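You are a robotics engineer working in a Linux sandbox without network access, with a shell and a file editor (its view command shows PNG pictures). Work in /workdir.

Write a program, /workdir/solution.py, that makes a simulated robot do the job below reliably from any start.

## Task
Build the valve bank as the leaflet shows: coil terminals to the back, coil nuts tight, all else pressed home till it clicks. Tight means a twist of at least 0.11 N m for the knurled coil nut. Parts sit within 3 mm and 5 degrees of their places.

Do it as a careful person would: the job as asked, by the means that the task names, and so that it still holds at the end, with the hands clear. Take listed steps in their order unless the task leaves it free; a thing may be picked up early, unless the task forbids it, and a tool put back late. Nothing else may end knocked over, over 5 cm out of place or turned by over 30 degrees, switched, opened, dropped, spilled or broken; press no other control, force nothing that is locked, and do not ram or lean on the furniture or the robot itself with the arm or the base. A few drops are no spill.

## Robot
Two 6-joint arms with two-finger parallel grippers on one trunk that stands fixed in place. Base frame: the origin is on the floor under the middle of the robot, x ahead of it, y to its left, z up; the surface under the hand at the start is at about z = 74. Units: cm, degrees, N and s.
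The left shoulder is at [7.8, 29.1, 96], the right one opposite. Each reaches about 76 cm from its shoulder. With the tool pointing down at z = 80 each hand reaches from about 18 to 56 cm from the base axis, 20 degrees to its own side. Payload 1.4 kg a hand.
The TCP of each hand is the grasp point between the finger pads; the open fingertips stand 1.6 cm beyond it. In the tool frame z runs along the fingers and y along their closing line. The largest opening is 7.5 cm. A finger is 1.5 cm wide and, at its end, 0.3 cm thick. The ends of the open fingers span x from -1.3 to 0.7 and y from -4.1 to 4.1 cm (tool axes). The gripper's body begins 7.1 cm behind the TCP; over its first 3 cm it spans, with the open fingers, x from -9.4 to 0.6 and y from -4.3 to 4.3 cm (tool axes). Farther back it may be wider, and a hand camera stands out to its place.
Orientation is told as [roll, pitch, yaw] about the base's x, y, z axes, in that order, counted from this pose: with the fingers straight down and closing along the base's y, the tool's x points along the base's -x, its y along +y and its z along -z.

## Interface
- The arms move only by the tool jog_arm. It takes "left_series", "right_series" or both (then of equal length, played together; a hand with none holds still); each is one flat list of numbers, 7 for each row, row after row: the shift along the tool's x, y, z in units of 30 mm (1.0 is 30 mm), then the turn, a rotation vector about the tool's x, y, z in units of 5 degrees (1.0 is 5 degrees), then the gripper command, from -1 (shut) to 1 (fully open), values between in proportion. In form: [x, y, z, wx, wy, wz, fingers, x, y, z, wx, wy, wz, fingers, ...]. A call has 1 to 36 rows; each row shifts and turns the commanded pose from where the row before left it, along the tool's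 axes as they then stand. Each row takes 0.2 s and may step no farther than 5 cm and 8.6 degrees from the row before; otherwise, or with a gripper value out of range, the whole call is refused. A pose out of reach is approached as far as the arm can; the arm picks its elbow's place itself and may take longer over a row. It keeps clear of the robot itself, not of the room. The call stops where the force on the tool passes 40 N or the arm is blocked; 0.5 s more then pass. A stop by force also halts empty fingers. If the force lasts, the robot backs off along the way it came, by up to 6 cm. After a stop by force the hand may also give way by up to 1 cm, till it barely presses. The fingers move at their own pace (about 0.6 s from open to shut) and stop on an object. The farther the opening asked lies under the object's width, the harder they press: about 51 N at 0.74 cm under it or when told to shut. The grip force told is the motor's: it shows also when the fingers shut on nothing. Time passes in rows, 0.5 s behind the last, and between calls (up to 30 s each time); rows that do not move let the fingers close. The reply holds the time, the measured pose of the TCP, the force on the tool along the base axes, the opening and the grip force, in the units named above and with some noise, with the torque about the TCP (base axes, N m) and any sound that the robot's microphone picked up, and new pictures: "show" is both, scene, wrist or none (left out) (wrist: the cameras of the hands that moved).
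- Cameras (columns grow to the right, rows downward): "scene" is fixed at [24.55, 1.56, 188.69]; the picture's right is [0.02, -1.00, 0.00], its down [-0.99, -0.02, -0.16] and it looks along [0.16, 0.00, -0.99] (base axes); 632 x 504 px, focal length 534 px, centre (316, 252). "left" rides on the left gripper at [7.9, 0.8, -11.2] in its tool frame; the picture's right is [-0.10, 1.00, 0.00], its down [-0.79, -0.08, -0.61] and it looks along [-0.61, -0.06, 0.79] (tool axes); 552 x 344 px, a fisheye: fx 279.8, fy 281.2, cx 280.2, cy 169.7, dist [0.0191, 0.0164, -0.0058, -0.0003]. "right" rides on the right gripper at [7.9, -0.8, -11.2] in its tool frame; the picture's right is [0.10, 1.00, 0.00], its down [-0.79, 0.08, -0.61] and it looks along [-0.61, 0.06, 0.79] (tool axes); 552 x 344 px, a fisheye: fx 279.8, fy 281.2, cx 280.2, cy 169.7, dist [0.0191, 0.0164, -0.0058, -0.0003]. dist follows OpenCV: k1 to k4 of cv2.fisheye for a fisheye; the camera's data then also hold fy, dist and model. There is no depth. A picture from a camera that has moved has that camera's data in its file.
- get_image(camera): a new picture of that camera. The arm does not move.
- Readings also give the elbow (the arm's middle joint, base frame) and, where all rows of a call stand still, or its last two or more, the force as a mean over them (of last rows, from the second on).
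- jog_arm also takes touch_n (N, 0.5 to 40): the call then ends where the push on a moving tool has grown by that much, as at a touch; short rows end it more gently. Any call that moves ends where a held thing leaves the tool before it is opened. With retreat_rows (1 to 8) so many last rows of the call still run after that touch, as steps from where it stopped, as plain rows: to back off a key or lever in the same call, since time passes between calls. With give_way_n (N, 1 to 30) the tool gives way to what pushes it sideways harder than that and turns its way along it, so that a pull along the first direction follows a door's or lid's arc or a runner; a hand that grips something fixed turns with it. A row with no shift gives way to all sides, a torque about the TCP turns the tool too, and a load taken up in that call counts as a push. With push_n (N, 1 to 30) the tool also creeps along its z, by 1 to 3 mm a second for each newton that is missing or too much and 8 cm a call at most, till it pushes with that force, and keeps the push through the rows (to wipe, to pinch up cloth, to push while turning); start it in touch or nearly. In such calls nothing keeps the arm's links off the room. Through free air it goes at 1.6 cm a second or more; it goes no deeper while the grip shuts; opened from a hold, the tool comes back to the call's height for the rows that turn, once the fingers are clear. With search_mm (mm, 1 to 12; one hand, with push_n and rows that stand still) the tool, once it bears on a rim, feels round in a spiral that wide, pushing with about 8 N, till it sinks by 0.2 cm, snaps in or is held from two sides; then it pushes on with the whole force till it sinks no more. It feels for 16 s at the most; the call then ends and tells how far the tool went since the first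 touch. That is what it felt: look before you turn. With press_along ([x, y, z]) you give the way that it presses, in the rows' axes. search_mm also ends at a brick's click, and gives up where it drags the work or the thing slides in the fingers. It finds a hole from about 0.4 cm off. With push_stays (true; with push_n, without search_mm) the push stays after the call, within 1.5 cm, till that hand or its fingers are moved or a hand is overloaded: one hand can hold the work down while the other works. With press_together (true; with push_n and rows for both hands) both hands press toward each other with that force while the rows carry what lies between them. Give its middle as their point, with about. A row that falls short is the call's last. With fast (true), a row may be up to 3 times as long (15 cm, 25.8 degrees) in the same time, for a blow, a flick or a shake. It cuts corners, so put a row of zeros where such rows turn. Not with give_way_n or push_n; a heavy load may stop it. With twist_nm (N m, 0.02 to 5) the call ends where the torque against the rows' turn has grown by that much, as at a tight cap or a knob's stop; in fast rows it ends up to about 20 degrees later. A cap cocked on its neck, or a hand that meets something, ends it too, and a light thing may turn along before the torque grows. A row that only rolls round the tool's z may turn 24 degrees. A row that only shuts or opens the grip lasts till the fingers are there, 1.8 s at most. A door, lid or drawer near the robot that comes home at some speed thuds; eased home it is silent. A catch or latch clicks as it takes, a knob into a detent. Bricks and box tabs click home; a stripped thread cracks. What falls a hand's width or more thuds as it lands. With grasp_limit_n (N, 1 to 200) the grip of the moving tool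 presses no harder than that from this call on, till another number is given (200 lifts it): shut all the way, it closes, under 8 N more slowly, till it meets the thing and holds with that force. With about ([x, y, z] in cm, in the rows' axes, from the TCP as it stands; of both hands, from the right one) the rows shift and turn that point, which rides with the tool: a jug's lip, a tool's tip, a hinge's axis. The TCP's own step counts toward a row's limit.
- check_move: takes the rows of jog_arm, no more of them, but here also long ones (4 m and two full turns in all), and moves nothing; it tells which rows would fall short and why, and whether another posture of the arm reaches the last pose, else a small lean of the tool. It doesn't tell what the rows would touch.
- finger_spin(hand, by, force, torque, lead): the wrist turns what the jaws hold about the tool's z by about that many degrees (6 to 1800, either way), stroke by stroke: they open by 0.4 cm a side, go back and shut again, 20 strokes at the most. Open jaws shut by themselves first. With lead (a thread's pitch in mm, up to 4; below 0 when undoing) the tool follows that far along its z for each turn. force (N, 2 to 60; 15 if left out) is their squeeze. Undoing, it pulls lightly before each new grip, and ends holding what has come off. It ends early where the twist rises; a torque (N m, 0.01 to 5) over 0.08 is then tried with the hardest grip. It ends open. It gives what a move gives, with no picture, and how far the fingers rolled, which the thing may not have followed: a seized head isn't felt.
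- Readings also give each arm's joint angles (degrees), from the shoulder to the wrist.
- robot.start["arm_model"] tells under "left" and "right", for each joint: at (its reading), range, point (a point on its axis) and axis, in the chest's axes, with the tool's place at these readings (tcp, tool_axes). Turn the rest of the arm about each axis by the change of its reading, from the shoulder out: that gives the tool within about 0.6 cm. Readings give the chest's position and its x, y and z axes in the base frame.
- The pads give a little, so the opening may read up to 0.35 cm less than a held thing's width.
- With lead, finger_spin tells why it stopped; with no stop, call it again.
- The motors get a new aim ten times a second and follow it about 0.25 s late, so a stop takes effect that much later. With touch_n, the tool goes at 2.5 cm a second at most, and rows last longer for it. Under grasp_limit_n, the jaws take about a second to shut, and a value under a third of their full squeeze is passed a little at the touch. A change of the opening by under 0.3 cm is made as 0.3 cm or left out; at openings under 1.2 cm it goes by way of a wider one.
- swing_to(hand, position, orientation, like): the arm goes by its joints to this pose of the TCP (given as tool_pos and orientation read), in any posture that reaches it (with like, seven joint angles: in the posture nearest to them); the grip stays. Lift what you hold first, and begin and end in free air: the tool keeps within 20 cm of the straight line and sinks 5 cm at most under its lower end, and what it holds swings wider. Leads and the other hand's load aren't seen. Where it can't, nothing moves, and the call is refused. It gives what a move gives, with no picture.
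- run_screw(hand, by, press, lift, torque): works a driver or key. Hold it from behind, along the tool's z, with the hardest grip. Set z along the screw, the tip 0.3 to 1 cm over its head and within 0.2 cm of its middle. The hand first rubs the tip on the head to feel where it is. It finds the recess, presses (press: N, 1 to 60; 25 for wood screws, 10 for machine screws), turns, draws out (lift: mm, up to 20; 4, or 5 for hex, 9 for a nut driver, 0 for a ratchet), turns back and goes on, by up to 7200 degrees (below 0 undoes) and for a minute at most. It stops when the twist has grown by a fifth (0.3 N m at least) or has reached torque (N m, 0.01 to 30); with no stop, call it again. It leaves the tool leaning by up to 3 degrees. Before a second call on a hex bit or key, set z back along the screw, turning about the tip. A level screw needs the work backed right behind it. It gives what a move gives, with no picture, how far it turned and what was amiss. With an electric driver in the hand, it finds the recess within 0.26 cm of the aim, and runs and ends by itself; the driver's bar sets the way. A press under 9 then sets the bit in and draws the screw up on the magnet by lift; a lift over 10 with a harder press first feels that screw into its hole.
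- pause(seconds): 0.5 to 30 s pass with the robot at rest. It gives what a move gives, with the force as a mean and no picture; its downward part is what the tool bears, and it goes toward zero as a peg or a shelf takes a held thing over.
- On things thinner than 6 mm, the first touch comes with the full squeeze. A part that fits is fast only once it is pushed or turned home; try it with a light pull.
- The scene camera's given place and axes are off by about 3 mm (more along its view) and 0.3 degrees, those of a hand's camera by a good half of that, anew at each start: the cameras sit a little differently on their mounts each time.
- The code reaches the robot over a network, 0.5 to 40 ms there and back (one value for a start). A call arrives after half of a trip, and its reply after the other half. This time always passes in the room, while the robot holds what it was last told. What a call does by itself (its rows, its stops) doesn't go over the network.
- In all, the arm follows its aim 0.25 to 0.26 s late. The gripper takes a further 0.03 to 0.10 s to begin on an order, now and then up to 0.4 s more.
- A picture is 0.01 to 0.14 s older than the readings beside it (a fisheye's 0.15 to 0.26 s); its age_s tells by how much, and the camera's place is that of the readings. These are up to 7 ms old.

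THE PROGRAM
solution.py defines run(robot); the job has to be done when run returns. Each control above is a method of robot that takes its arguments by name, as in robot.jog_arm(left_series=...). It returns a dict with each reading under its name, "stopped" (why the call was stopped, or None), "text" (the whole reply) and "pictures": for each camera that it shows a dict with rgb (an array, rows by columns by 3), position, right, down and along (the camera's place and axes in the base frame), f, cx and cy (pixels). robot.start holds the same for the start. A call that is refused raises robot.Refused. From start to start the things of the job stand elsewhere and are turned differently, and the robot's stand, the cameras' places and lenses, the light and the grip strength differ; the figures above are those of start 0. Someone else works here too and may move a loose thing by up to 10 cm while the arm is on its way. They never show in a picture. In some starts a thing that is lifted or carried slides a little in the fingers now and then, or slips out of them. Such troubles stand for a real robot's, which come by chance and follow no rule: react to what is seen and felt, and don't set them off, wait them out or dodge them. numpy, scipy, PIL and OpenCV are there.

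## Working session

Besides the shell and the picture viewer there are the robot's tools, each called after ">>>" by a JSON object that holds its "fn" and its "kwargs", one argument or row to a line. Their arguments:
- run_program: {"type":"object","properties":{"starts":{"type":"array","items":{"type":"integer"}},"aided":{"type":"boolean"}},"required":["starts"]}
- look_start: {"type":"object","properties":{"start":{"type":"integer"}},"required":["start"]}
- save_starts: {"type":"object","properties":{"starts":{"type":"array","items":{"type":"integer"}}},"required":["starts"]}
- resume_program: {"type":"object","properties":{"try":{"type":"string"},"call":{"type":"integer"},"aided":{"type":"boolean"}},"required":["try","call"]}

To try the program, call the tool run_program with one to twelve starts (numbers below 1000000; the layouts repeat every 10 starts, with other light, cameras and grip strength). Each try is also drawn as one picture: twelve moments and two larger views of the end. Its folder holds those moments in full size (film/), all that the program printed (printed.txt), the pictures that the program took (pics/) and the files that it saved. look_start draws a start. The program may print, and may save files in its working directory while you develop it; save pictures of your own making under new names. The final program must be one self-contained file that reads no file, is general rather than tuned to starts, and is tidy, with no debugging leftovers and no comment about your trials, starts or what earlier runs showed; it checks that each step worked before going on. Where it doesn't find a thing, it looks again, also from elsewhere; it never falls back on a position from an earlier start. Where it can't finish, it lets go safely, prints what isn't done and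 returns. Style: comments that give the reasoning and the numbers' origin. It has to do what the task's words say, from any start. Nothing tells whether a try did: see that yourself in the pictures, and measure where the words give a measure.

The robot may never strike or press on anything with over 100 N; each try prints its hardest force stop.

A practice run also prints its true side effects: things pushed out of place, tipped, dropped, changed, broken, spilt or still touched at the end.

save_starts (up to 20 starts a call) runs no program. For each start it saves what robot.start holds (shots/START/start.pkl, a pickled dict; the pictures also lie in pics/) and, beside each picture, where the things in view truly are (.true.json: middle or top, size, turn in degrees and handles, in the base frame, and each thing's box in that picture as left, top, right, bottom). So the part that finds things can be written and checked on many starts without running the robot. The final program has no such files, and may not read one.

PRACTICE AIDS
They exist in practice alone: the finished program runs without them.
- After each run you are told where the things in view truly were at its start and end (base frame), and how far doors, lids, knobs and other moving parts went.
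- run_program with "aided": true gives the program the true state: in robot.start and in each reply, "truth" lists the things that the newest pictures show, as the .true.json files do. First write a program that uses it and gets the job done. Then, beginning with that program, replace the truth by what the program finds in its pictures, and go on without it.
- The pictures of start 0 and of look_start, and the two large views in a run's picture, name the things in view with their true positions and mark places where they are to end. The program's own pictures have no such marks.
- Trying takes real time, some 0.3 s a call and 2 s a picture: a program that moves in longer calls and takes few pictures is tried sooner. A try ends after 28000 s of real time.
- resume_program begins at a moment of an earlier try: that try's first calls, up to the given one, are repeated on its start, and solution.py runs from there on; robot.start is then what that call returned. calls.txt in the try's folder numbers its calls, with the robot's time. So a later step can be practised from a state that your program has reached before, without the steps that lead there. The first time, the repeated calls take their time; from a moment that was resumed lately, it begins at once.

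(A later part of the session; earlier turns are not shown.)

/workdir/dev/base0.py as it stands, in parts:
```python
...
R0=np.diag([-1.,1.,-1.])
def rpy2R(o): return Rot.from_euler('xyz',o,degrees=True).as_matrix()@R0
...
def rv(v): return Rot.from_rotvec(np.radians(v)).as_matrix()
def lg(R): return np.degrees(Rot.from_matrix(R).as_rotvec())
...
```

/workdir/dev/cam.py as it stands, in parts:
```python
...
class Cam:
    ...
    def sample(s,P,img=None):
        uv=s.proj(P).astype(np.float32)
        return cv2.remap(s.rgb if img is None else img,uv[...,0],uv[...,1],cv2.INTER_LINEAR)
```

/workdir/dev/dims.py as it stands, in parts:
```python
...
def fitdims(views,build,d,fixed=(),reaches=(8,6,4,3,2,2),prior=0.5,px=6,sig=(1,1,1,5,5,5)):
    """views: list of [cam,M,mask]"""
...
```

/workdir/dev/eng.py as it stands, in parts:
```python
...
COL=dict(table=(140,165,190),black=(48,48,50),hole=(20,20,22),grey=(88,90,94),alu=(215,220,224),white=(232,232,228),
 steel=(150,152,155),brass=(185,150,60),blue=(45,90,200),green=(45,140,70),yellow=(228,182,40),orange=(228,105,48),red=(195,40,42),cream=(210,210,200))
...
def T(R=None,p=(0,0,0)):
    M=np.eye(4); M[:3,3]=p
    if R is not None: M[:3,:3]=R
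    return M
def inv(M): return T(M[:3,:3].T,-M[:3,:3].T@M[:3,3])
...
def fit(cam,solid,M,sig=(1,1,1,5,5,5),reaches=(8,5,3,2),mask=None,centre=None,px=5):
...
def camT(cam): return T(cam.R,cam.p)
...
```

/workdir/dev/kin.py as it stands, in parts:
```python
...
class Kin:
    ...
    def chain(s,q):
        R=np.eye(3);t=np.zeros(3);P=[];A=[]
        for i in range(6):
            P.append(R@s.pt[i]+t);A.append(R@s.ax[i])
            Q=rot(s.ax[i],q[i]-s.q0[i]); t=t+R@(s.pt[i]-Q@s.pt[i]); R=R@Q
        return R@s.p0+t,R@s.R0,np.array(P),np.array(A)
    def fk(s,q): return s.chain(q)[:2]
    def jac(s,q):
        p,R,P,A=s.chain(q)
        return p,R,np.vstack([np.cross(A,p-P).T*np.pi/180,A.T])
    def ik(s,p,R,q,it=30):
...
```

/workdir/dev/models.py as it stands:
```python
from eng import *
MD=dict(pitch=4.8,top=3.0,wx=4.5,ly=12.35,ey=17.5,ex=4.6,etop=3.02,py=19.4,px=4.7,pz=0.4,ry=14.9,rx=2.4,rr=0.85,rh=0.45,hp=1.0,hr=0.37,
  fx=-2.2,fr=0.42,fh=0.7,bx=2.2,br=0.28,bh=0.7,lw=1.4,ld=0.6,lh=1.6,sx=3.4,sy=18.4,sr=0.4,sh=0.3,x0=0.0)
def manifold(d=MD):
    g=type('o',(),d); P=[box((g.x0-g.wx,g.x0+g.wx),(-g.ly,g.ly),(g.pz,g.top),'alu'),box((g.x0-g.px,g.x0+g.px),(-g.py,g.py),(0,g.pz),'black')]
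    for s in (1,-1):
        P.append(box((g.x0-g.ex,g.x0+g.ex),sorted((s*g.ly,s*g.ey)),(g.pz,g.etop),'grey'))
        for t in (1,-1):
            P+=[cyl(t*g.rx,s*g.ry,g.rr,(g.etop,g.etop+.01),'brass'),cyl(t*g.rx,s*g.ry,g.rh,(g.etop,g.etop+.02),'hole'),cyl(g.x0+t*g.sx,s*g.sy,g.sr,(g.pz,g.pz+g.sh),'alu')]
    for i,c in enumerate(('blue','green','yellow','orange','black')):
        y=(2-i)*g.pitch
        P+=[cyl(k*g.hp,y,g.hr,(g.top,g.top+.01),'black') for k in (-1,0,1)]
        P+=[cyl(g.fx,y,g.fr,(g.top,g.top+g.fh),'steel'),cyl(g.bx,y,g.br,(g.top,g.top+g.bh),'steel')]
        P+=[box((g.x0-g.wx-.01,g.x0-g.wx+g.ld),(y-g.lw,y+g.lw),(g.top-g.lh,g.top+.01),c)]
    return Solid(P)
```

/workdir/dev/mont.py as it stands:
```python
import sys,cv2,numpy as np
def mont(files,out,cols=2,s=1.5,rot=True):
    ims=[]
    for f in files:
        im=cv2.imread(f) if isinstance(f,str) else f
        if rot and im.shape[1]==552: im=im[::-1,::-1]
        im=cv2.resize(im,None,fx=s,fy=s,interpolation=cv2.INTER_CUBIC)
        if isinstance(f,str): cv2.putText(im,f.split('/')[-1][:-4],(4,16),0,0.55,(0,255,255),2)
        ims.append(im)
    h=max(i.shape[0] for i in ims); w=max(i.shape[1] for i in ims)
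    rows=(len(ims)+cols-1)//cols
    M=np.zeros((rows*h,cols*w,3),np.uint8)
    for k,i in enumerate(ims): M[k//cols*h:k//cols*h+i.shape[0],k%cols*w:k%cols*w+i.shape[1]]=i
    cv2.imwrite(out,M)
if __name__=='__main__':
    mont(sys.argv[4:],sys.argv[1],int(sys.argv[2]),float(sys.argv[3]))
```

View /workdir/v/m.png

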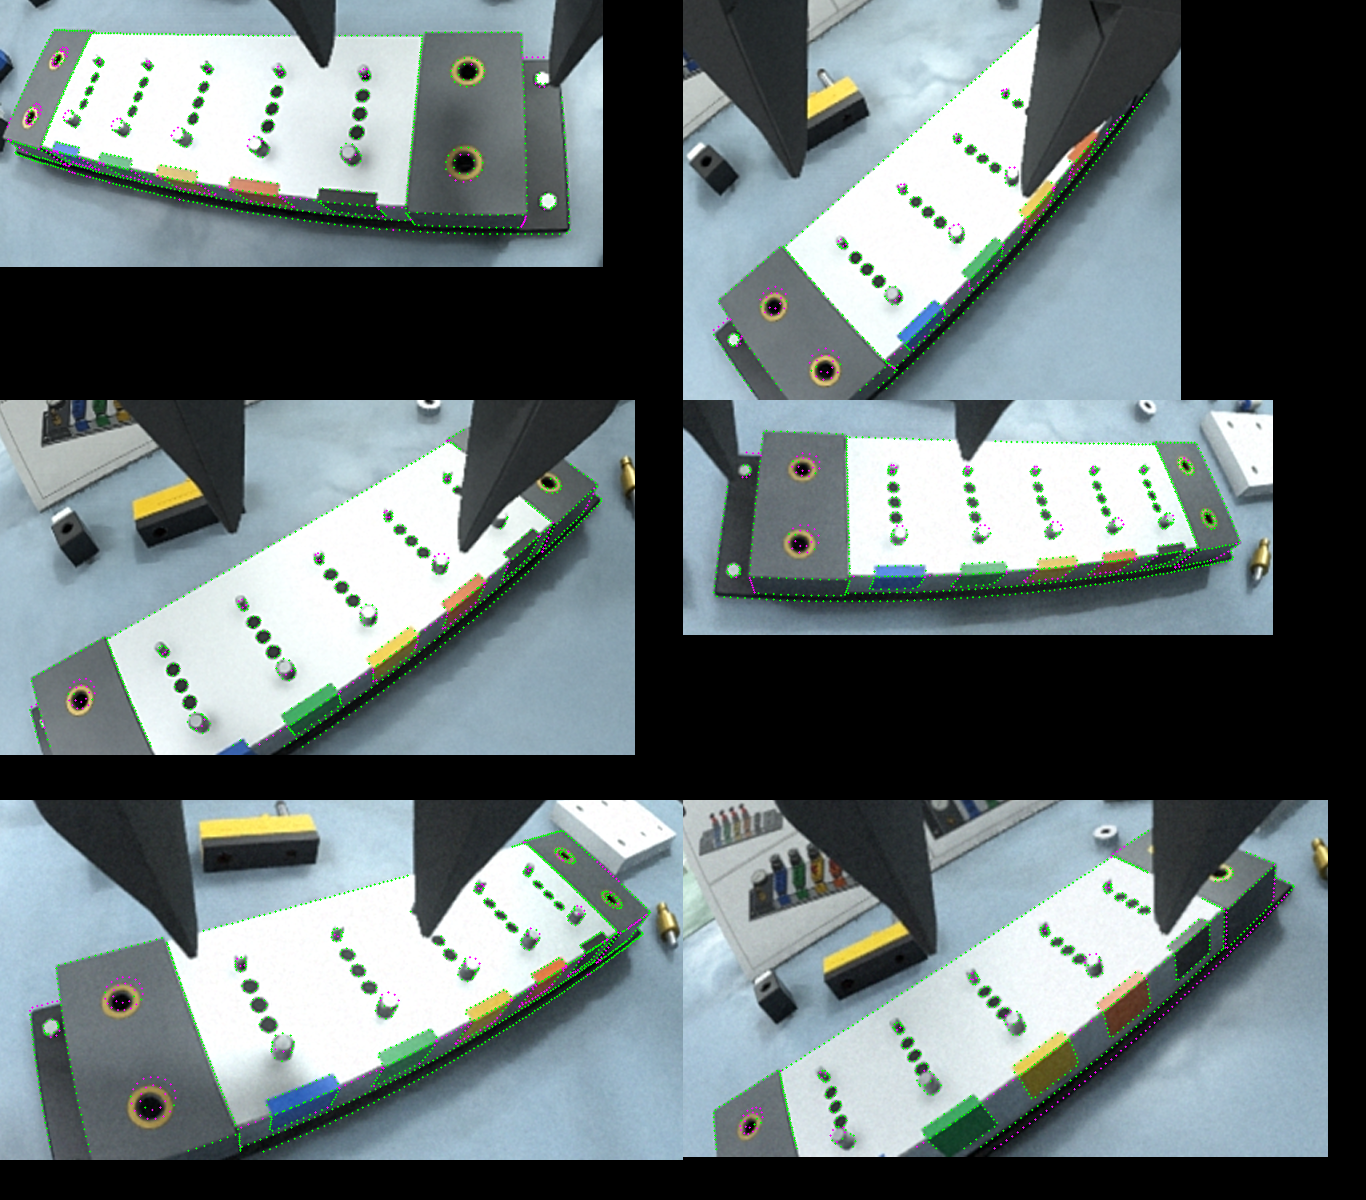

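```bash
cd /workdir/dev; cat > t3.py <<'EOF'
import pickle,time
from models import *
from dims import *
from mont import mont
L=pickle.load(open('../runs/003_start0/log.pkl','rb')); masks=pickle.load(open('masks.pkl','rb'))
W,out=pickle.load(open('cal003.pkl','rb'))
VA=[[Cam(L[i]['reply']['pictures'][L[i]['side']]),M@T(p=[0,0,-.4]),masks[L[i]['side']]] for i,M,q in out]
d=pickle.load(open('md.pkl','rb')); d.update(top=3.4,etop=3.43,pz=0.4,px=5.0,fh=0.6,bh=0.6,fx=-2.2,bx=2.2,ry=14.9)
S=manifold(d)
for v in VA: v[1]=fit(v[0],S,v[1],mask=v[2],reaches=(6,4,3,2),px=8)[0]
V=[v for v,o in zip(VA,out) if L[o[0]]['tag']=='rand']
d=fitdims(V,manifold,d,fixed=('pitch',),reaches=(5,4,3,2,2),px=8)
pickle.dump(d,open('md2.pkl','wb'))
S=manifold(d); res=[]
for v,o in zip(VA,out):
    M,q,E=fit(v[0],S,v[1],mask=v[2],reaches=(3,2,2)); res.append((o[0],M,q))
pickle.dump((W,res),open('cal003b.pkl','wb'))
print(np.sort([r[2] for r in res]).round(2))
EOF
time python3 t3.py
cat > t4.py <<'EOF'
import pickle
from models import *
from kin import *
from base0 import rpy2R
from scipy.optimize import least_squares
np.set_printoptions(precision=2,suppress=True,linewidth=200)
S0=pickle.load(open('../shots/0/start.pkl','rb'))
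L=pickle.load(open('../runs/003_start0/log.pkl','rb'))
W,res=pickle.load(open('cal003b.pkl','rb'))
def grav(K,q):
    p,R,P,A=K.chain(q)
    pts=[(1,(P[1]+P[2])/2,1.3),(2,(P[2]+P[3])/2,1.0),(3,P[4],0.45),(4,P[5],0.4),(5,p+R@[-4.4,0,-10],0.75)]
    return np.array([sum(np.cross(c-P[j],[0,0,-9.81*m])@A[j] for k,c,m in pts if k>=j)/100 for j in range(6)])
for side in ('right','left'):
    K=Kin(S0,side); D=[]
    for i,M,qq in res:
        e=L[i]
        if e['side']!=side or e['tag']!='rand': continue
        r=e['reply']; q=np.array(r[side+'_joint angles'])[J]; Tm=T(rpy2R(r[side+'_orientation']),r[side+'_tool_pos'])
        c=Cam(r['pictures'][side]); qc=K.ik(*e['cmd'],q); qp=np.array(L[i-1]['reply'][side+'_joint angles'])[J]
        D.append((q,Tm,inv(Tm)@camT(c),W@inv(M),grav(K,q),np.sign(q-qp),q-qc))
    mount=D[0][2]; mount=T(Rot.from_matrix([d[2][:3,:3] for d in D]).mean().as_matrix(),np.mean([d[2][:3,3] for d in D],0))
    print(side,'mount',mount[:3,3],mount[:3,:3].round(4).tolist())
    if side=='right':
      for q,Tm,_,C,g,s,dq in D:
        Tt=C@inv(mount); qt=K.ik(Tt[:3,3],Tt[:3,:3],q)
        print(q,None if qt is None else qt-q,g,s.astype(int))
    for name,use in (('off',(1,0,0)),('off+g',(1,1,0)),('off+g+b',(1,1,1)),('off+g+sg',(1,1,2))):
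        def f(x,rep=False):
            o=[]
            for q,Tm,_,C,g,s,dq in D:
                qt=q+x[:6]+use[1]*x[6:12]*g+(use[2]==1)*x[12:18]*s+(use[2]==2)*x[12:18]*np.tanh(g/0.1)
                p,R=K.fk(qt); Ct=T(rv([0,0,x[27]]),x[24:27])@T(R,p)@mount@T(rv(x[21:24]),x[18:21])
                o.append(np.r_[(Ct@inv(mount))[:3,3]-(C@inv(mount))[:3,3],lg(Ct[:3,:3]@C[:3,:3].T)])
            o=np.array(o)
            if rep: return o
            return np.r_[(o/[.1,.1,.1,.3,.3,.3]).ravel(),x/np.r_[[3]*6,[3]*6,[1]*6,[.15]*3,[.2]*3,[.5]*3,.3]]
        x=least_squares(f,np.zeros(28),loss='soft_l1').x
        print(name,f(x,True).std(0),'\n  off',x[:6],'g',x[6:12],'b',x[12:18],'mount',x[18:24],'W',x[24:])
EOF
python3 t4.py
```

```text
5 0.783 0.187
4 0.828 0.054
3 0.834 0.024
2 0.837 0.017
2 0.836 0.011
top=3.241, wx=4.533, ly=12.319, ey=17.546, ex=4.712, etop=3.271, py=19.977, px=5.042, pz=0.129, ry=14.788, rx=2.367, rr=0.828, rh=0.473, hp=0.994, hr=0.338, fx=-2.282, fr=0.394, fh=0.806, bx=2.095, br=0.246, bh=0.644, lw=1.402, ld=0.597, lh=2.228, sx=3.465, sy=18.873, sr=0.381, sh=0.434, x0=0.042
[0.64 0.71 0.72 0.72 0.74 0.74 0.75 0.75 0.77 0.78 0.79 0.79 0.79 0.8
 0.8  0.8  0.8  0.81 0.81 0.81 0.81 0.81 0.81 0.82 0.82 0.82 0.82 0.82
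 0.82 0.83 0.83 0.83 0.83 0.85 0.85 0.85 0.85 0.86 0.86 0.86 0.86 0.86
 0.86 0.86 0.86 0.86 0.86 0.86 0.86 0.87 0.87 0.87 0.87 0.87 0.87 0.87
 0.87 0.87 0.87 0.87 0.87 0.87 0.87 0.87 0.87 0.87 0.87 0.87 0.87 0.87
 0.87 0.87 0.87 0.87 0.87 0.87 0.87 0.87 0.87 0.87 0.88 0.88 0.88 0.88
 0.88 0.88 0.88 0.88 0.88 0.88 0.88 0.88 0.88 0.89 0.89 0.9  0.9  0.9
 0.9  0.91 0.91 0.93]
right mount [  7.87  -0.8  -11.27] [[0.098, -0.7873, -0.6087], [0.9952, 0.0778, 0.0596], [0.0004, -0.6116, 0.7912]]
[19.6 51.2 51.9 77.2 82.6 62. ] [-1.34  4.27 -6.53  5.33 -0.51  0.71] [ 0.   11.92  5.36  0.17  0.08 -0.  ] [ 1  1 -1  1 -1  1]
[15.4 41.4 79.  50.  84.6 74. ] [-0.99  2.64 -3.65  4.57 -0.81  0.98] [ 0.   11.02  5.45  0.47  0.06 -0.  ] [-1 -1  1 -1  1  1]
[15.4 48.5 63.8 65.3 84.7 13.7] [-1.16  2.37 -3.05  3.31 -0.51  2.06] [ 0.   11.69  5.39  0.25  0.06 -0.  ] [ 0  1 -1  1  1 -1]
[ 28.7  43.7  72.6  55.9  83.1 -19.9] [-1.41  1.34 -0.92  2.73 -0.48  1.55] [ 0.   11.3   5.49  0.41  0.07 -0.  ] [ 1 -1  1 -1 -1 -1]
[37.  54.3 44.7 70.5 87.9 84.3] [-1.56  4.44 -7.17  6.31 -1.3   0.47] [ 0.   12.51  5.68  0.5   0.02 -0.  ] [ 1  1 -1  1  1  1]
[  6.4  48.9  58.6  74.1  72.7 -17. ] [-0.75  2.63 -3.54  3.4  -0.11  2.4 ] [ 0.   11.65  5.31  0.13  0.19 -0.  ] [-1 -1  1  1 -1 -1]
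[33.4 50.3 55.2 67.5 94.3 72.5] [-1.36  2.49 -3.26  3.57 -1.19  0.55] [ 0.   12.06  5.58  0.39 -0.05 -0.  ] [ 1  1 -1 -1  1  1]
[ 14.4  46.3  68.2  64.5  72.4 -13.9] [-0.82  1.88 -1.6   2.58  0.09  2.34] [ 0.   11.4   5.31  0.21  0.19 -0.  ] [-1 -1  1 -1 -1 -1]
[28.1 52.3 56.7 69.1 84.9 79.2] [-1.53  3.76 -5.81  5.55 -0.96  0.53] [ 0.   12.07  5.41  0.23  0.06 -0.  ] [ 1  1 -1  1  1  1]
[ 33.   27.7 100.4  33.6 101.6  87.1] [-1.4   1.51 -1.06  2.82 -1.07  1.13] [ 0.    9.37  5.46  0.72 -0.12 -0.  ] [ 1 -1  1 -1  1  1]
[37.9 50.7 59.6 53.  86.  89.7] [-1.6   2.89 -4.22  4.58 -0.77  1.17] [ 0.   12.36  5.84  0.68  0.04 -0.  ] [ 1  1 -1  1 -1  1]
[26.9 37.  85.4 38.6 84.8 28.2] [-0.83  1.25 -0.9   2.51 -0.34  2.12] [ 0.   10.74  5.67  0.75  0.05 -0.  ] [-1 -1  1 -1 -1 -1]
[ 25.3  34.9  86.3  44.7  89.8 -28.6] [-1.03  1.21 -0.46  2.04 -1.02  1.8 ] [ 0.   10.38  5.56  0.6   0.    0.  ] [-1 -1  1  1  1 -1]
[ 29.6  22.6 117.4   9.4  95.5  77.8] [-1.49  1.36 -0.91  2.24 -1.1   0.91] [ 0.    8.49  5.25  1.06 -0.05 -0.  ] [ 1 -1  1 -1  1  1]
[ 24.7  17.3 117.6  19.6  86.2   3. ] [-1.06  1.05 -0.    1.25 -0.48  1.73] [ 0.    7.88  5.37  0.93  0.04 -0.  ] [-1 -1  1  1 -1 -1]
[ 15.6  20.9 105.7  37.5  76.7  78.5] [-1.25  2.11 -2.39  3.61 -0.68  0.42] [ 0.    8.45  5.44  0.65  0.14 -0.  ] [-1  1 -1  1 -1  1]
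[ 14.9  47.8  59.9  68.8  79.4 -37.3] [-1.16  1.34 -1.06  2.1  -0.61  2.07] [ 0.   11.7   5.47  0.28  0.11 -0.  ] [-1  1 -1  1  1 -1]
[ 11.4  23.5 106.7  32.4  79.4 -17.6] [-0.81  1.4  -0.49  2.05 -0.51  0.92] [ 0.    8.71  5.35  0.7   0.11 -0.  ] [-1 -1  1 -1  0  1]
[11.7 32.6 90.2 46.8 82.9 16.3] [-1.07  1.45 -1.33  2.12 -0.48  1.06] [ 0.    9.94  5.41  0.49  0.08 -0.  ] [ 1  1 -1  1  1  1]
[18.9 35.3 82.6 49.9 74.  34.4] [-1.3   1.71 -2.04  3.16 -0.36  0.81] [ 0.   10.45  5.58  0.54  0.17 -0.  ] [ 1  1 -1  1 -1  1]
[27.6 49.3 61.3 60.9 79.9 91.7] [-1.5   3.94 -5.98  5.98 -1.05  0.4 ] [ 0.   11.98  5.59  0.44  0.11 -0.  ] [ 1  1 -1  1  1  1]
[34.6 51.1 55.2 65.7 91.6 53.2] [-1.21  1.77 -1.73  2.9  -0.63  2.07] [ 0.   12.16  5.61  0.42 -0.02 -0.  ] [ 1  1 -1  1  1 -1]
[ 18.5  32.3  86.3  55.9  87.8 -21.2] [-0.85  1.22 -0.63  1.95 -0.19  2.04] [ 0.    9.87  5.37  0.34  0.02 -0.  ] [-1 -1  1 -1 -1 -1]
[ 45.4  44.2  69.9  58.1 112.6 -11.4] [-1.06  0.03  1.3   0.41 -1.49  0.96] [ 0.   11.39  5.52  0.41 -0.24  0.  ] [ 1  1 -1  1  1  1]
[ 18.2  33.3  92.1  40.4  89.6 -21. ] [-1.24  1.52 -0.91  2.39  0.2   1.52] [ 0.   10.06  5.44  0.61  0.    0.  ] [-1 -1  1 -1 -1 -1]
[ 35.7  54.3  49.6  82.9 104.1  26.9] [-1.04  0.95 -0.21  0.43 -0.5   0.89] [ 0.   12.    5.16 -0.04 -0.15  0.  ] [ 1  1 -1  1  1  1]
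[ 44.1  54.7  48.8  67.2 105.5   8.9] [-1.11  0.6   0.46  1.9  -0.66  2.13] [ 0.   12.52  5.65  0.46 -0.17  0.  ] [ 1  1 -1 -1  1 -1]
[ 15.   35.2  86.1  46.4  84.  -46.9] [-1.51  0.74  0.24  1.21 -0.76  1.67] [ 0.   10.36  5.51  0.55  0.06  0.  ] [-1 -1  1 -1 -1 -1]
[ 54.1  50.1  61.8  57.  111.8 111.3] [-1.42  0.38  0.86  0.72 -1.02  0.5 ] [ 0.   12.11  5.65  0.51 -0.23 -0.  ] [ 1  1 -1  1  1  1]
[19.4 39.6 78.4 51.  88.5 40.5] [-1.08  1.84 -1.98  2.89 -0.01  2.21] [ 0.   10.92  5.55  0.51  0.02 -0.  ] [-1 -1  1 -1 -1 -1]
off [0.12 0.14 0.08 0.38 0.37 0.53] 
  off [-0.46  0.39  0.51  1.79 -0.81  2.27] g [ 0. -0.  0.  0. -0. -0.] b [ 0. -0. -0. -0.  0.  0.] mount [ 0.28  0.23 -0.3  -0.04 -0.23 -0.33] W [ 0.73 -0.56 -0.47  0.06]
off+g [0.12 0.14 0.09 0.29 0.4  0.54] 
  off [-0.49  0.09 -0.34  1.68 -0.86  2.25] g [-0.    0.01  0.17  0.48  1.91  0.01] b [ 0. -0.  0. -0. -0.  0.] mount [ 0.27  0.07 -0.1  -0.05 -0.2  -0.28] W [ 0.76 -0.54 -0.31  0.06]
off+g+b [0.1  0.13 0.08 0.25 0.38 0.21] 
  off [-0.32  0.31 -0.83  1.61 -0.81  2.41] g [-0.    0.02  0.23  0.31  1.13 -0.01] b [-0.13 -0.09 -0.04 -0.15 -0.18 -0.53] mount [ 0.27  0.06 -0.2  -0.08 -0.23 -0.32] W [ 0.78 -0.69 -0.21  0.06]
off+g+sg [0.12 0.14 0.08 0.28 0.34 0.53] 
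  off [-0.46  0.13  0.5   1.08 -0.87  2.28] g [0.   0.   0.02 0.13 2.02 0.01] b [-0.    0.01  0.05  0.74 -0.05  0.01] mount [ 0.27  0.04 -0.09 -0.06 -0.23 -0.31] W [ 0.78 -0.58 -0.26  0.06]
left mount [  7.92   0.78 -11.28] [[-0.0969, -0.7873, -0.6088], [0.9953, -0.0764, -0.0596], [0.0004, -0.6118, 0.791]]
off [0.14 0.14 0.12 0.31 0.38 0.47] 
  off [-0.43  0.81  1.07  1.31 -0.66  3.4 ] g [ 0. -0. -0. -0. -0. -0.] b [ 0.  0. -0. -0. -0.  0.] mount [-0.12  0.07  0.08 -0.35  0.11  0.13] W [ 0.61 -0.21  0.13 -0.08]
off+g [0.15 0.13 0.12 0.25 0.38 0.47] 
  off [-0.45 -0.46  2.78  1.61 -0.59  3.38] g [ 0.    0.07 -0.36  0.83  0.82  0.01] b [ 0. -0. -0.  0. -0.  0.] mount [-0.12 -0.    0.17 -0.32  0.09  0.11] W [ 0.64 -0.27 -0.21 -0.08]
off+g+b [0.12 0.14 0.11 0.22 0.31 0.15] 
  off [-0.38 -0.81  1.3   2.13 -0.55  3.61] g [ 0.    0.1  -0.18  0.65 -0.07  0.  ] b [-0.11 -0.02  0.05 -0.18 -0.25 -0.45] mount [-0.14  0.03  0.03 -0.24  0.04  0.08] W [ 0.71 -0.19 -0.51 -0.08]
off+g+sg [0.14 0.13 0.12 0.24 0.38 0.47] 
  off [-0.44 -0.43  2.61  1.5  -0.59  3.39] g [-0.    0.07 -0.37  0.81  0.63  0.01] b [ 0.   -0.05  0.22  0.13  0.04  0.01] mount [-0.11  0.    0.16 -0.32  0.09  0.11] W [ 0.65 -0.26 -0.22 -0.08]
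real	1m7.217s
user	1m5.856s
sys	0m0.745s
```

```bash
cd /workdir/dev; cat > t5.py <<'EOF'
import pickle
from models import *
from kin import *
np.set_printoptions(precision=2,suppress=True,linewidth=200)
d=pickle.load(open('md2.pkl','rb')); S=manifold(d)
def ortho_t(S,yaw,res):
    xs=np.arange(8,-8,-res); ys=np.arange(22,-22,-res); P=np.stack(np.broadcast_arrays(xs[:,None],ys[None,:],0.),-1)@rv([0,0,yaw])
    im=np.tile(np.float32(COL['table']),P.shape[:2]+(1,))
    for k in np.argsort(S.hi[:,2]):
        m=(np.linalg.norm(P[...,:2]-S.mid[k,:2],axis=-1)<S.rad[k]) if S.round[k] else ((P[...,:2]>S.lo[k,:2])&(P[...,:2]<S.hi[k,:2])).all(-1)
        im[m]=S.col[k]
    return im
res=0.25; out={}
for s in range(20):
    D=pickle.load(open(f'../shots/{s}/start.pkl','rb')); c=Cam(D['pictures']['scene'])
    xs=np.arange(85,15,-res); ys=np.arange(60,-75,-res); O=c.sample(np.stack(np.broadcast_arrays(xs[:,None],ys[None,:],77.3),-1)).astype(np.float32)
    best=(0,)
    for yaw in range(-12,13,2):
        r=cv2.matchTemplate(O,ortho_t(S,yaw,res),cv2.TM_CCOEFF_NORMED); i,j=np.unravel_index(r.argmax(),r.shape)
        if r[i,j]>best[0]: best=(r[i,j],xs[i]-8,ys[j]-22,yaw)
    M,q,E=fit(c,S,inv(camT(c))@T(rv([0,0,best[3]]),[best[1],best[2],74]),sig=(1,1,.01,.01,.01,3),reaches=(4,3,2,2))
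    W=camT(c)@M; out[s]=W; print(s,np.array(best),W[:3,3],lg(W[:3,:3])[2].round(1),round(q,2))
pickle.dump(out,open('mans.pkl','wb'))
D=pickle.load(open(f'../shots/0/start.pkl','rb')); K=Kin(D,'left')
from base0 import R0
def feas(p,R):
    a=-np.degrees(np.arctan2(p[1]-30,p[0]-6))
    x=R@R0; yaw=np.degrees(np.arctan2(x[1,0],x[0,0]))
    q=K.ik(p,R,[a,45,70,50,90,a+yaw])
    return q if q is not None and (q>K.lim[:,0]+1.5).all() and (q<K.lim[:,1]-1.5).all() and q[2]>20 else None
for z in (75,79,83,87):
  print('z',z,'max radius from the shoulder axis by outward lean (rows) and yaw 0,30,60,90,110 (cols)')
  for tilt in (-20,0,10,20,30,45,60):
    row=[]
    for yaw in (0,30,60,90,110):
        R=rv([0,-tilt,0])@rv([0,0,yaw])@R0
        rs=[r for r in np.arange(5,80,1.) if feas(np.array([6+r,30,z]),R) is not None]
        row.append((int(min(rs)),int(max(rs))) if rs else None)
    print('  ',tilt,row)
EOF
time python3 t5.py
```

```text
0 [ 0.71 48.   -2.5   0.  ] [48.09 -2.45 74.  ] -0.1 0.85
1 [ 0.6  53.   -1.75  0.  ] [53.   -1.83 74.  ] -0.1 0.73
2 [ 0.72 48.   -7.5   0.  ] [48.11 -7.44 74.  ] 0.1 0.93
3 [ 0.7  48.25 -1.5   0.  ] [48.33 -1.39 74.  ] 0.0 0.89
4 [ 0.74 48.   -7.5   0.  ] [48.23 -7.4  74.  ] 0.2 0.89
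5 [ 0.66 49.   -7.75  0.  ] [48.98 -7.73 74.  ] -0.1 0.91
6 [  0.42  48.75 -17.     0.  ] [ 49.   -16.98  74.  ] -0.1 0.62
7 [  0.69  48.   -17.     0.  ] [ 48.05 -16.94  74.  ] 0.0 0.93
8 [  0.72  48.   -17.25   0.  ] [ 48.18 -17.29  74.  ] -0.0 0.83
9 [  0.71  49.   -17.25   0.  ] [ 49.18 -17.17  74.  ] -0.1 0.85
10 [ 0.56 48.5  -2.5   0.  ] [48.52 -2.49 74.  ] 0.1 0.72
11 [ 0.64 54.   -2.25  0.  ] [54.19 -2.25 74.  ] 0.3 0.89
12 [ 0.65 48.25 -7.5   0.  ] [48.43 -7.6  74.  ] 0.1 0.88
13 [  0.47  41.25 -49.75  -8.  ] [ 41.27 -50.    74.  ] -6.4 0.1
14 [ 0.73 48.5  -7.5   0.  ] [48.63 -7.46 74.  ] -0.2 0.91
15 [ 0.64 49.   -7.25  0.  ] [49.13 -7.27 74.  ] -0.1 0.91
16 [ 0.46 31.25 -8.75 12.  ] [31.53 -8.59 74.  ] 10.7 0.06
17 [  0.57  48.25 -18.25   0.  ] [ 48.31 -18.37  74.  ] -0.1 0.65
18 [  0.66  48.   -16.     0.  ] [ 48.19 -16.    74.  ] 0.1 0.87
19 [  0.44  49.25 -17.5    0.  ] [ 49.35 -17.49  74.  ] -0.3 0.61
z 75 max radius from the shoulder axis by outward lean (rows) and yaw 0,30,60,90,110 (cols)
   -20 [(5, 40), (5, 41), (5, 42), (5, 44), (5, 45)]
   0 [(7, 49), (7, 49), (8, 51), (10, 53), (12, 54)]
   10 [(11, 53), (11, 53), (12, 55), (14, 57), (16, 58)]
   20 [(15, 57), (16, 58), (17, 59), (19, 61), (20, 63)]
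   30 [(20, 61), (20, 62), (21, 63), (23, 65), (24, 66)]
   45 [(25, 67), (26, 67), (5, 68), (6, 70), (28, 71)]
   60 [(33, 71), (34, 72), (36, 72), (38, 73), (13, 73)]
z 79 max radius from the shoulder axis by outward lean (rows) and yaw 0,30,60,90,110 (cols)
   -20 [(5, 39), (5, 39), (5, 41), (5, 42), (5, 44)]
   0 [(5, 48), (5, 49), (5, 50), (7, 52), (9, 54)]
   10 [(8, 52), (8, 53), (9, 54), (12, 57), (14, 58)]
   20 [(12, 57), (13, 57), (14, 59), (17, 61), (19, 62)]
   30 [(18, 61), (18, 61), (20, 63), (22, 65), (24, 66)]
   45 [(25, 67), (25, 67), (5, 68), (6, 70), (7, 71)]
   60 [(30, 72), (30, 72), (31, 73), (8, 73), (10, 74)]
z 83 max radius from the shoulder axis by outward lean (rows) and yaw 0,30,60,90,110 (cols)
   -20 [(5, 37), (5, 38), (5, 39), (5, 40), (5, 42)]
   0 [(5, 47), (5, 48), (5, 50), (5, 52), (5, 53)]
   10 [(5, 52), (5, 52), (5, 54), (5, 56), (5, 57)]
   20 [(5, 56), (5, 56), (5, 58), (5, 60), (5, 62)]
   30 [(8, 60), (5, 61), (5, 62), (5, 64), (5, 66)]
   45 [(22, 66), (7, 67), (5, 68), (6, 70), (7, 71)]
   60 [(30, 72), (30, 72), (8, 73), (8, 74), (9, 74)]
z 87 max radius from the shoulder axis by outward lean (rows) and yaw 0,30,60,90,110 (cols)
   -20 [(5, 35), (5, 35), (5, 36), (5, 37), (5, 38)]
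   0 [(5, 46), (5, 47), (5, 48), (5, 50), (5, 52)]
   10 [(5, 51), (5, 51), (5, 53), (5, 55), (5, 56)]
   20 [(5, 55), (5, 55), (5, 57), (5, 59), (5, 61)]
   30 [(6, 59), (6, 60), (5, 61), (5, 64), (5, 65)]
   45 [(13, 66), (9, 66), (5, 67), (6, 69), (7, 70)]
   60 [(27, 71), (12, 72), (8, 72), (8, 74), (9, 74)]
real	0m40.029s
user	0m39.698s
sys	0m0.191s
```

```bash
cd /workdir/dev; cat > t6.py <<'EOF'
import pickle,numpy as np
from base0 import *
from kin import *
np.set_printoptions(precision=2,suppress=True,linewidth=200)
S=pickle.load(open('../shots/0/start.pkl','rb'))
L=pickle.load(open('../runs/003_start0/log.pkl','rb'))
for s in ('right','left'):
    K=Kin(S,s); X=[];Y=[];Sg=[];Q=[]
    for i,e in enumerate(L):
        if e['side']!=s or e['tag']!='rand': continue
        r=e['reply'];q=np.array(r[s+'_joint angles'])[J]; qc=K.ik(*e['cmd'],q)
        p,R,Jm=K.jac(q); tau=Jm[:3].T@np.array(r[s+'_mean force'])*180/np.pi/100+Jm[3:].T@np.array(r[s+'_ft_torque'])
        X.append(q-qc);Y.append(tau);Sg.append(np.sign(q-np.array(L[i-1]['reply'][s+'_joint angles'])[J]));Q.append(q)
    X=np.array(X);Y=np.array(Y)
    for j in range(6):
        a=np.polyfit(X[:,j],Y[:,j],1); print(s,j,'kp Nm/rad',(a[0]*180/np.pi).round(1),'offset deg',(-a[1]/a[0]).round(2),'res Nm',np.std(Y[:,j]-np.polyval(a,X[:,j])).round(3),'|tau|',np.median(np.abs(Y[:,j])).round(2), 'tau*sign',np.percentile(-Y[:,j]*np.array(Sg)[:,j],[10,50,90]))
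s='right';K=Kin(S,s)
for i in list(range(74,114))+list(range(114,154,2)):
    r=L[i]['reply'];q=np.array(r[s+'_joint angles'])[J]; q=K.ik(np.array(r[s+'_tool_pos']),rpy2R(r[s+'_orientation']),q)
    p,R,Jm=K.jac(q); tau=Jm[:3].T@np.array(r[s+'_ft_force'])*180/np.pi/100+Jm[3:].T@np.array(r[s+'_ft_torque'])
    if i%2==0: print(i,L[i]['cmd'][0],p,q,tau)
EOF
python3 t6.py; cd ..; python3 dev/mont.py v/m.png 2 1.3 shots/13/pics/000_scene.png shots/16/pics/000_scene.png
```

```text
right 0 kp Nm/rad 11.6 offset deg -0.38 res Nm 0.253 |tau| 0.22 tau*sign [-0.35  0.04  0.33]
right 1 kp Nm/rad -19.7 offset deg 0.8 res Nm 0.306 |tau| 0.6 tau*sign [-0.94 -0.54  0.21]
right 2 kp Nm/rad 75.8 offset deg 0.16 res Nm 0.863 |tau| 1.64 tau*sign [-0.4   1.63  1.95]
right 3 kp Nm/rad -67.2 offset deg 0.03 res Nm 0.868 |tau| 1.29 tau*sign [-1.59 -1.26  0.83]
right 4 kp Nm/rad 1.2 offset deg -0.05 res Nm 0.072 |tau| 0.03 tau*sign [-0.03  0.    0.11]
right 5 kp Nm/rad 6.0 offset deg 0.7 res Nm 0.149 |tau| 0.12 tau*sign [-0.06  0.1   0.34]
left 0 kp Nm/rad 29.7 offset deg -0.09 res Nm 0.326 |tau| 0.31 tau*sign [-0.39  0.13  0.56]
left 1 kp Nm/rad -22.1 offset deg 0.79 res Nm 0.389 |tau| 0.72 tau*sign [-1.23 -0.68 -0.04]
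left 2 kp Nm/rad 59.3 offset deg 0.29 res Nm 1.172 |tau| 1.83 tau*sign [1.17 1.75 2.14]
left 3 kp Nm/rad -47.3 offset deg -0.13 res Nm 1.31 |tau| 1.54 tau*sign [-1.85 -1.35  1.56]
left 4 kp Nm/rad 1.6 offset deg 0.88 res Nm 0.111 |tau| 0.09 tau*sign [-0.09  0.02  0.18]
left 5 kp Nm/rad 2.1 offset deg 0.4 res Nm 0.184 |tau| 0.15 tau*sign [-0.21  0.03  0.28]
74 [48.  -1.8 84. ] [45.13 -3.58 84.91] [31.14 59.04 45.83 72.59 89.66 31.01] [ 0.22  1.03  2.33  2.28 -0.03 -0.23]
76 [48.  -1.4 84. ] [45.22 -3.31 84.83] [31.35 60.14 43.93 73.48 89.61 31.02] [ 0.1   0.81  1.94  1.98  0.   -0.22]
78 [48. -1. 84.] [45.39 -3.17 84.98] [31.4  60.95 42.02 74.48 89.66 31.07] [ 0.17  1.3   2.24  2.07  0.01 -0.24]
80 [48.  -0.6 84. ] [45.51 -2.8  85.08] [31.66 62.28 39.24 75.88 89.59 31.33] [ 0.04  1.29  2.05  1.88  0.07 -0.24]
82 [48.  -0.2 84. ] [45.5  -2.37 85.09] [32.08 63.45 36.95 77.   89.6  31.65] [-0.15  1.38  2.33  2.27  0.16 -0.31]
84 [48.   0.2 84. ] [45.47 -1.97 85.1 ] [32.49 64.89 34.14 78.5  89.65 32.06] [-0.23  1.4   2.16  2.1   0.18 -0.31]
86 [48.   0.2 84. ] [45.48 -1.7  85.03] [32.7  65.67 32.79 79.02 89.58 32.37] [-0.57 -0.1   0.19  0.35  0.15 -0.09]
88 [48.  -0.2 84. ] [45.28 -1.95 84.63] [32.6  65.8  33.54 79.   89.63 32.28] [ 0.07 -0.6  -1.02 -1.03 -0.1   0.07]
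90 [48.  -0.6 84. ] [44.82 -2.46 83.35] [32.38 66.09 36.13 78.   89.62 32.27] [-0.1  -1.5  -1.82 -1.46 -0.08  0.18]
92 [48. -1. 84.] [44.53 -2.72 82.69] [32.31 65.61 38.68 76.65 89.64 32.2 ] [ 0.13 -1.   -2.08 -2.16 -0.15  0.27]
94 [48.  -1.4 84. ] [44.56 -3.17 82.76] [31.85 64.29 41.07 75.5  89.69 32.14] [ 0.07 -1.01 -2.11 -2.12 -0.17  0.25]
96 [48.  -1.8 84. ] [44.55 -3.49 82.75] [31.55 63.48 42.67 74.71 89.7  31.84] [ 0.23 -0.98 -2.26 -2.31 -0.18  0.34]
98 [48.  -2.2 84. ] [44.48 -4.01 82.73] [31.08 62.05 45.48 73.33 89.7  31.47] [ 0.02 -1.1  -2.31 -2.21 -0.16  0.3 ]
100 [48.  -2.6 84. ] [44.5  -4.39 82.76] [30.67 61.24 46.97 72.6  89.62 31.06] [ 0.18 -1.08 -2.19 -2.05 -0.18  0.29]
102 [48. -3. 84.] [44.57 -4.76 82.64] [30.26 60.78 48.12 71.91 89.63 30.65] [ 0.1  -1.09 -2.2  -2.01 -0.15  0.26]
104 [48.  -3.4 84. ] [44.58 -5.04 82.64] [29.99 60.3  49.04 71.48 89.63 30.28] [-0.14 -0.88 -2.07 -1.96 -0.05  0.27]
106 [48.  -3.4 84. ] [44.6  -5.29 82.66] [29.73 59.9  49.77 71.15 89.64 30.02] [ 0.07 -0.78 -1.85 -1.76 -0.09  0.23]
108 [48. -3. 84.] [44.54 -5.19 82.68] [29.87 59.9  49.73 71.2  89.64 30.06] [-0.13  0.48 -0.18 -0.55  0.06  0.07]
110 [48.  -2.6 84. ] [44.92 -4.79 83.22] [30.05 59.85 48.4  71.4  89.62 30.14] [ 0.22  0.92  1.15  0.8  -0.02 -0.11]
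112 [48.  -2.2 84. ] [45.05 -4.66 83.64] [30.13 59.92 47.27 72.16 89.68 30.22] [-0.01  0.85  1.25  1.01  0.07 -0.15]
114 [48.  -2.  84.2] [45.09 -4.4  84.05] [30.39 59.79 46.52 72.59 89.71 30.18] [ 0.15  1.01  1.56  1.3  -0.03 -0.14]
116 [48.  -2.  84.6] [45.23 -4.31 84.57] [30.39 59.78 45.31 73.45 89.69 30.18] [-0.08  0.99  1.05  0.65  0.11 -0.13]
118 [48. -2. 85.] [45.16 -4.37 84.9 ] [30.37 59.77 44.61 74.38 89.67 30.16] [ 0.2   1.12  1.61  1.29 -0.   -0.18]
120 [48.  -2.  85.4] [45.21 -4.31 85.5 ] [30.4  59.68 43.38 75.48 89.69 30.19] [ 0.25  1.41  1.8   1.36 -0.03 -0.16]
122 [48.  -2.  85.8] [45.19 -4.3  85.95] [30.43 59.67 42.38 76.49 89.69 30.21] [ 0.26  0.88  1.55  1.42 -0.02 -0.18]
124 [48.  -2.  86.2] [45.24 -4.25 86.43] [30.45 59.64 41.32 77.36 89.7  30.23] [ 0.07  1.17  1.81  1.59  0.06 -0.19]
126 [48.  -2.  86.2] [45.22 -4.27 86.75] [30.44 59.6  40.68 78.05 89.7  30.23] [ 0.08  0.34  0.91  1.   -0.02 -0.09]
128 [48.  -2.  85.8] [45.26 -4.23 86.73] [30.45 59.58 40.74 77.86 89.67 30.23] [ 0.11 -0.29 -0.04  0.17 -0.06 -0.02]
130 [48.  -2.  85.4] [45.21 -4.23 86.13] [30.48 59.7  41.91 76.8  89.65 30.16] [ 0.77 -0.94 -1.04 -0.69 -0.37  0.07]
132 [48. -2. 85.] [45.34 -4.12 85.99] [30.5  59.75 42.08 76.21 89.63 30.18] [-0.47 -0.81 -1.   -0.75  0.12  0.01]
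134 [48.  -2.  84.6] [45.32 -4.13 85.48] [30.52 59.85 43.06 75.27 89.67 30.2 ] [-0.31 -0.84 -0.86 -0.52  0.01  0.06]
136 [48.  -2.  84.2] [45.37 -4.09 85.12] [30.52 59.87 43.84 74.34 89.63 30.2 ] [-0.18 -1.14 -1.02 -0.52 -0.01 -0.  ]
138 [48.  -2.  83.8] [45.47 -4.01 84.91] [30.54 60.01 44.02 73.79 89.65 30.22] [-0.11 -0.9  -0.82 -0.41 -0.   -0.01]
140 [48.  -2.  83.4] [45.33 -4.07 84.33] [30.59 59.9  45.57 72.63 89.72 30.27] [ 0.15 -1.17 -1.03 -0.48 -0.13  0.03]
142 [48. -2. 83.] [45.44 -4.02 84.09] [30.58 60.04 45.82 72.01 89.73 30.25] [-0.34 -1.18 -1.07 -0.54  0.01  0.02]
144 [48.  -2.  82.6] [45.48 -4.01 83.79] [30.55 60.02 46.53 71.18 89.7  30.23] [-0.64 -0.98 -0.78 -0.31  0.19 -0.08]
146 [48.  -2.  82.6] [45.28 -4.1  83.35] [30.57 60.   47.61 70.56 89.67 30.25] [ 0.26  0.17  0.3   0.26 -0.1  -0.04]
148 [48. -2. 83.] [45.25 -4.12 83.36] [30.58 60.09 47.45 70.78 89.71 30.26] [-0.09  0.5   0.87  0.77  0.02 -0.06]
150 [48.  -2.  83.4] [45.29 -4.09 83.83] [30.57 59.95 46.63 71.6  89.67 30.26] [ 0.44  1.07  1.7   1.42 -0.11 -0.12]
152 [48.  -2.  83.8] [45.12 -4.17 83.91] [30.61 60.02 46.36 72.29 89.73 30.3 ] [-0.08  0.96  1.59  1.37  0.08 -0.16]
```

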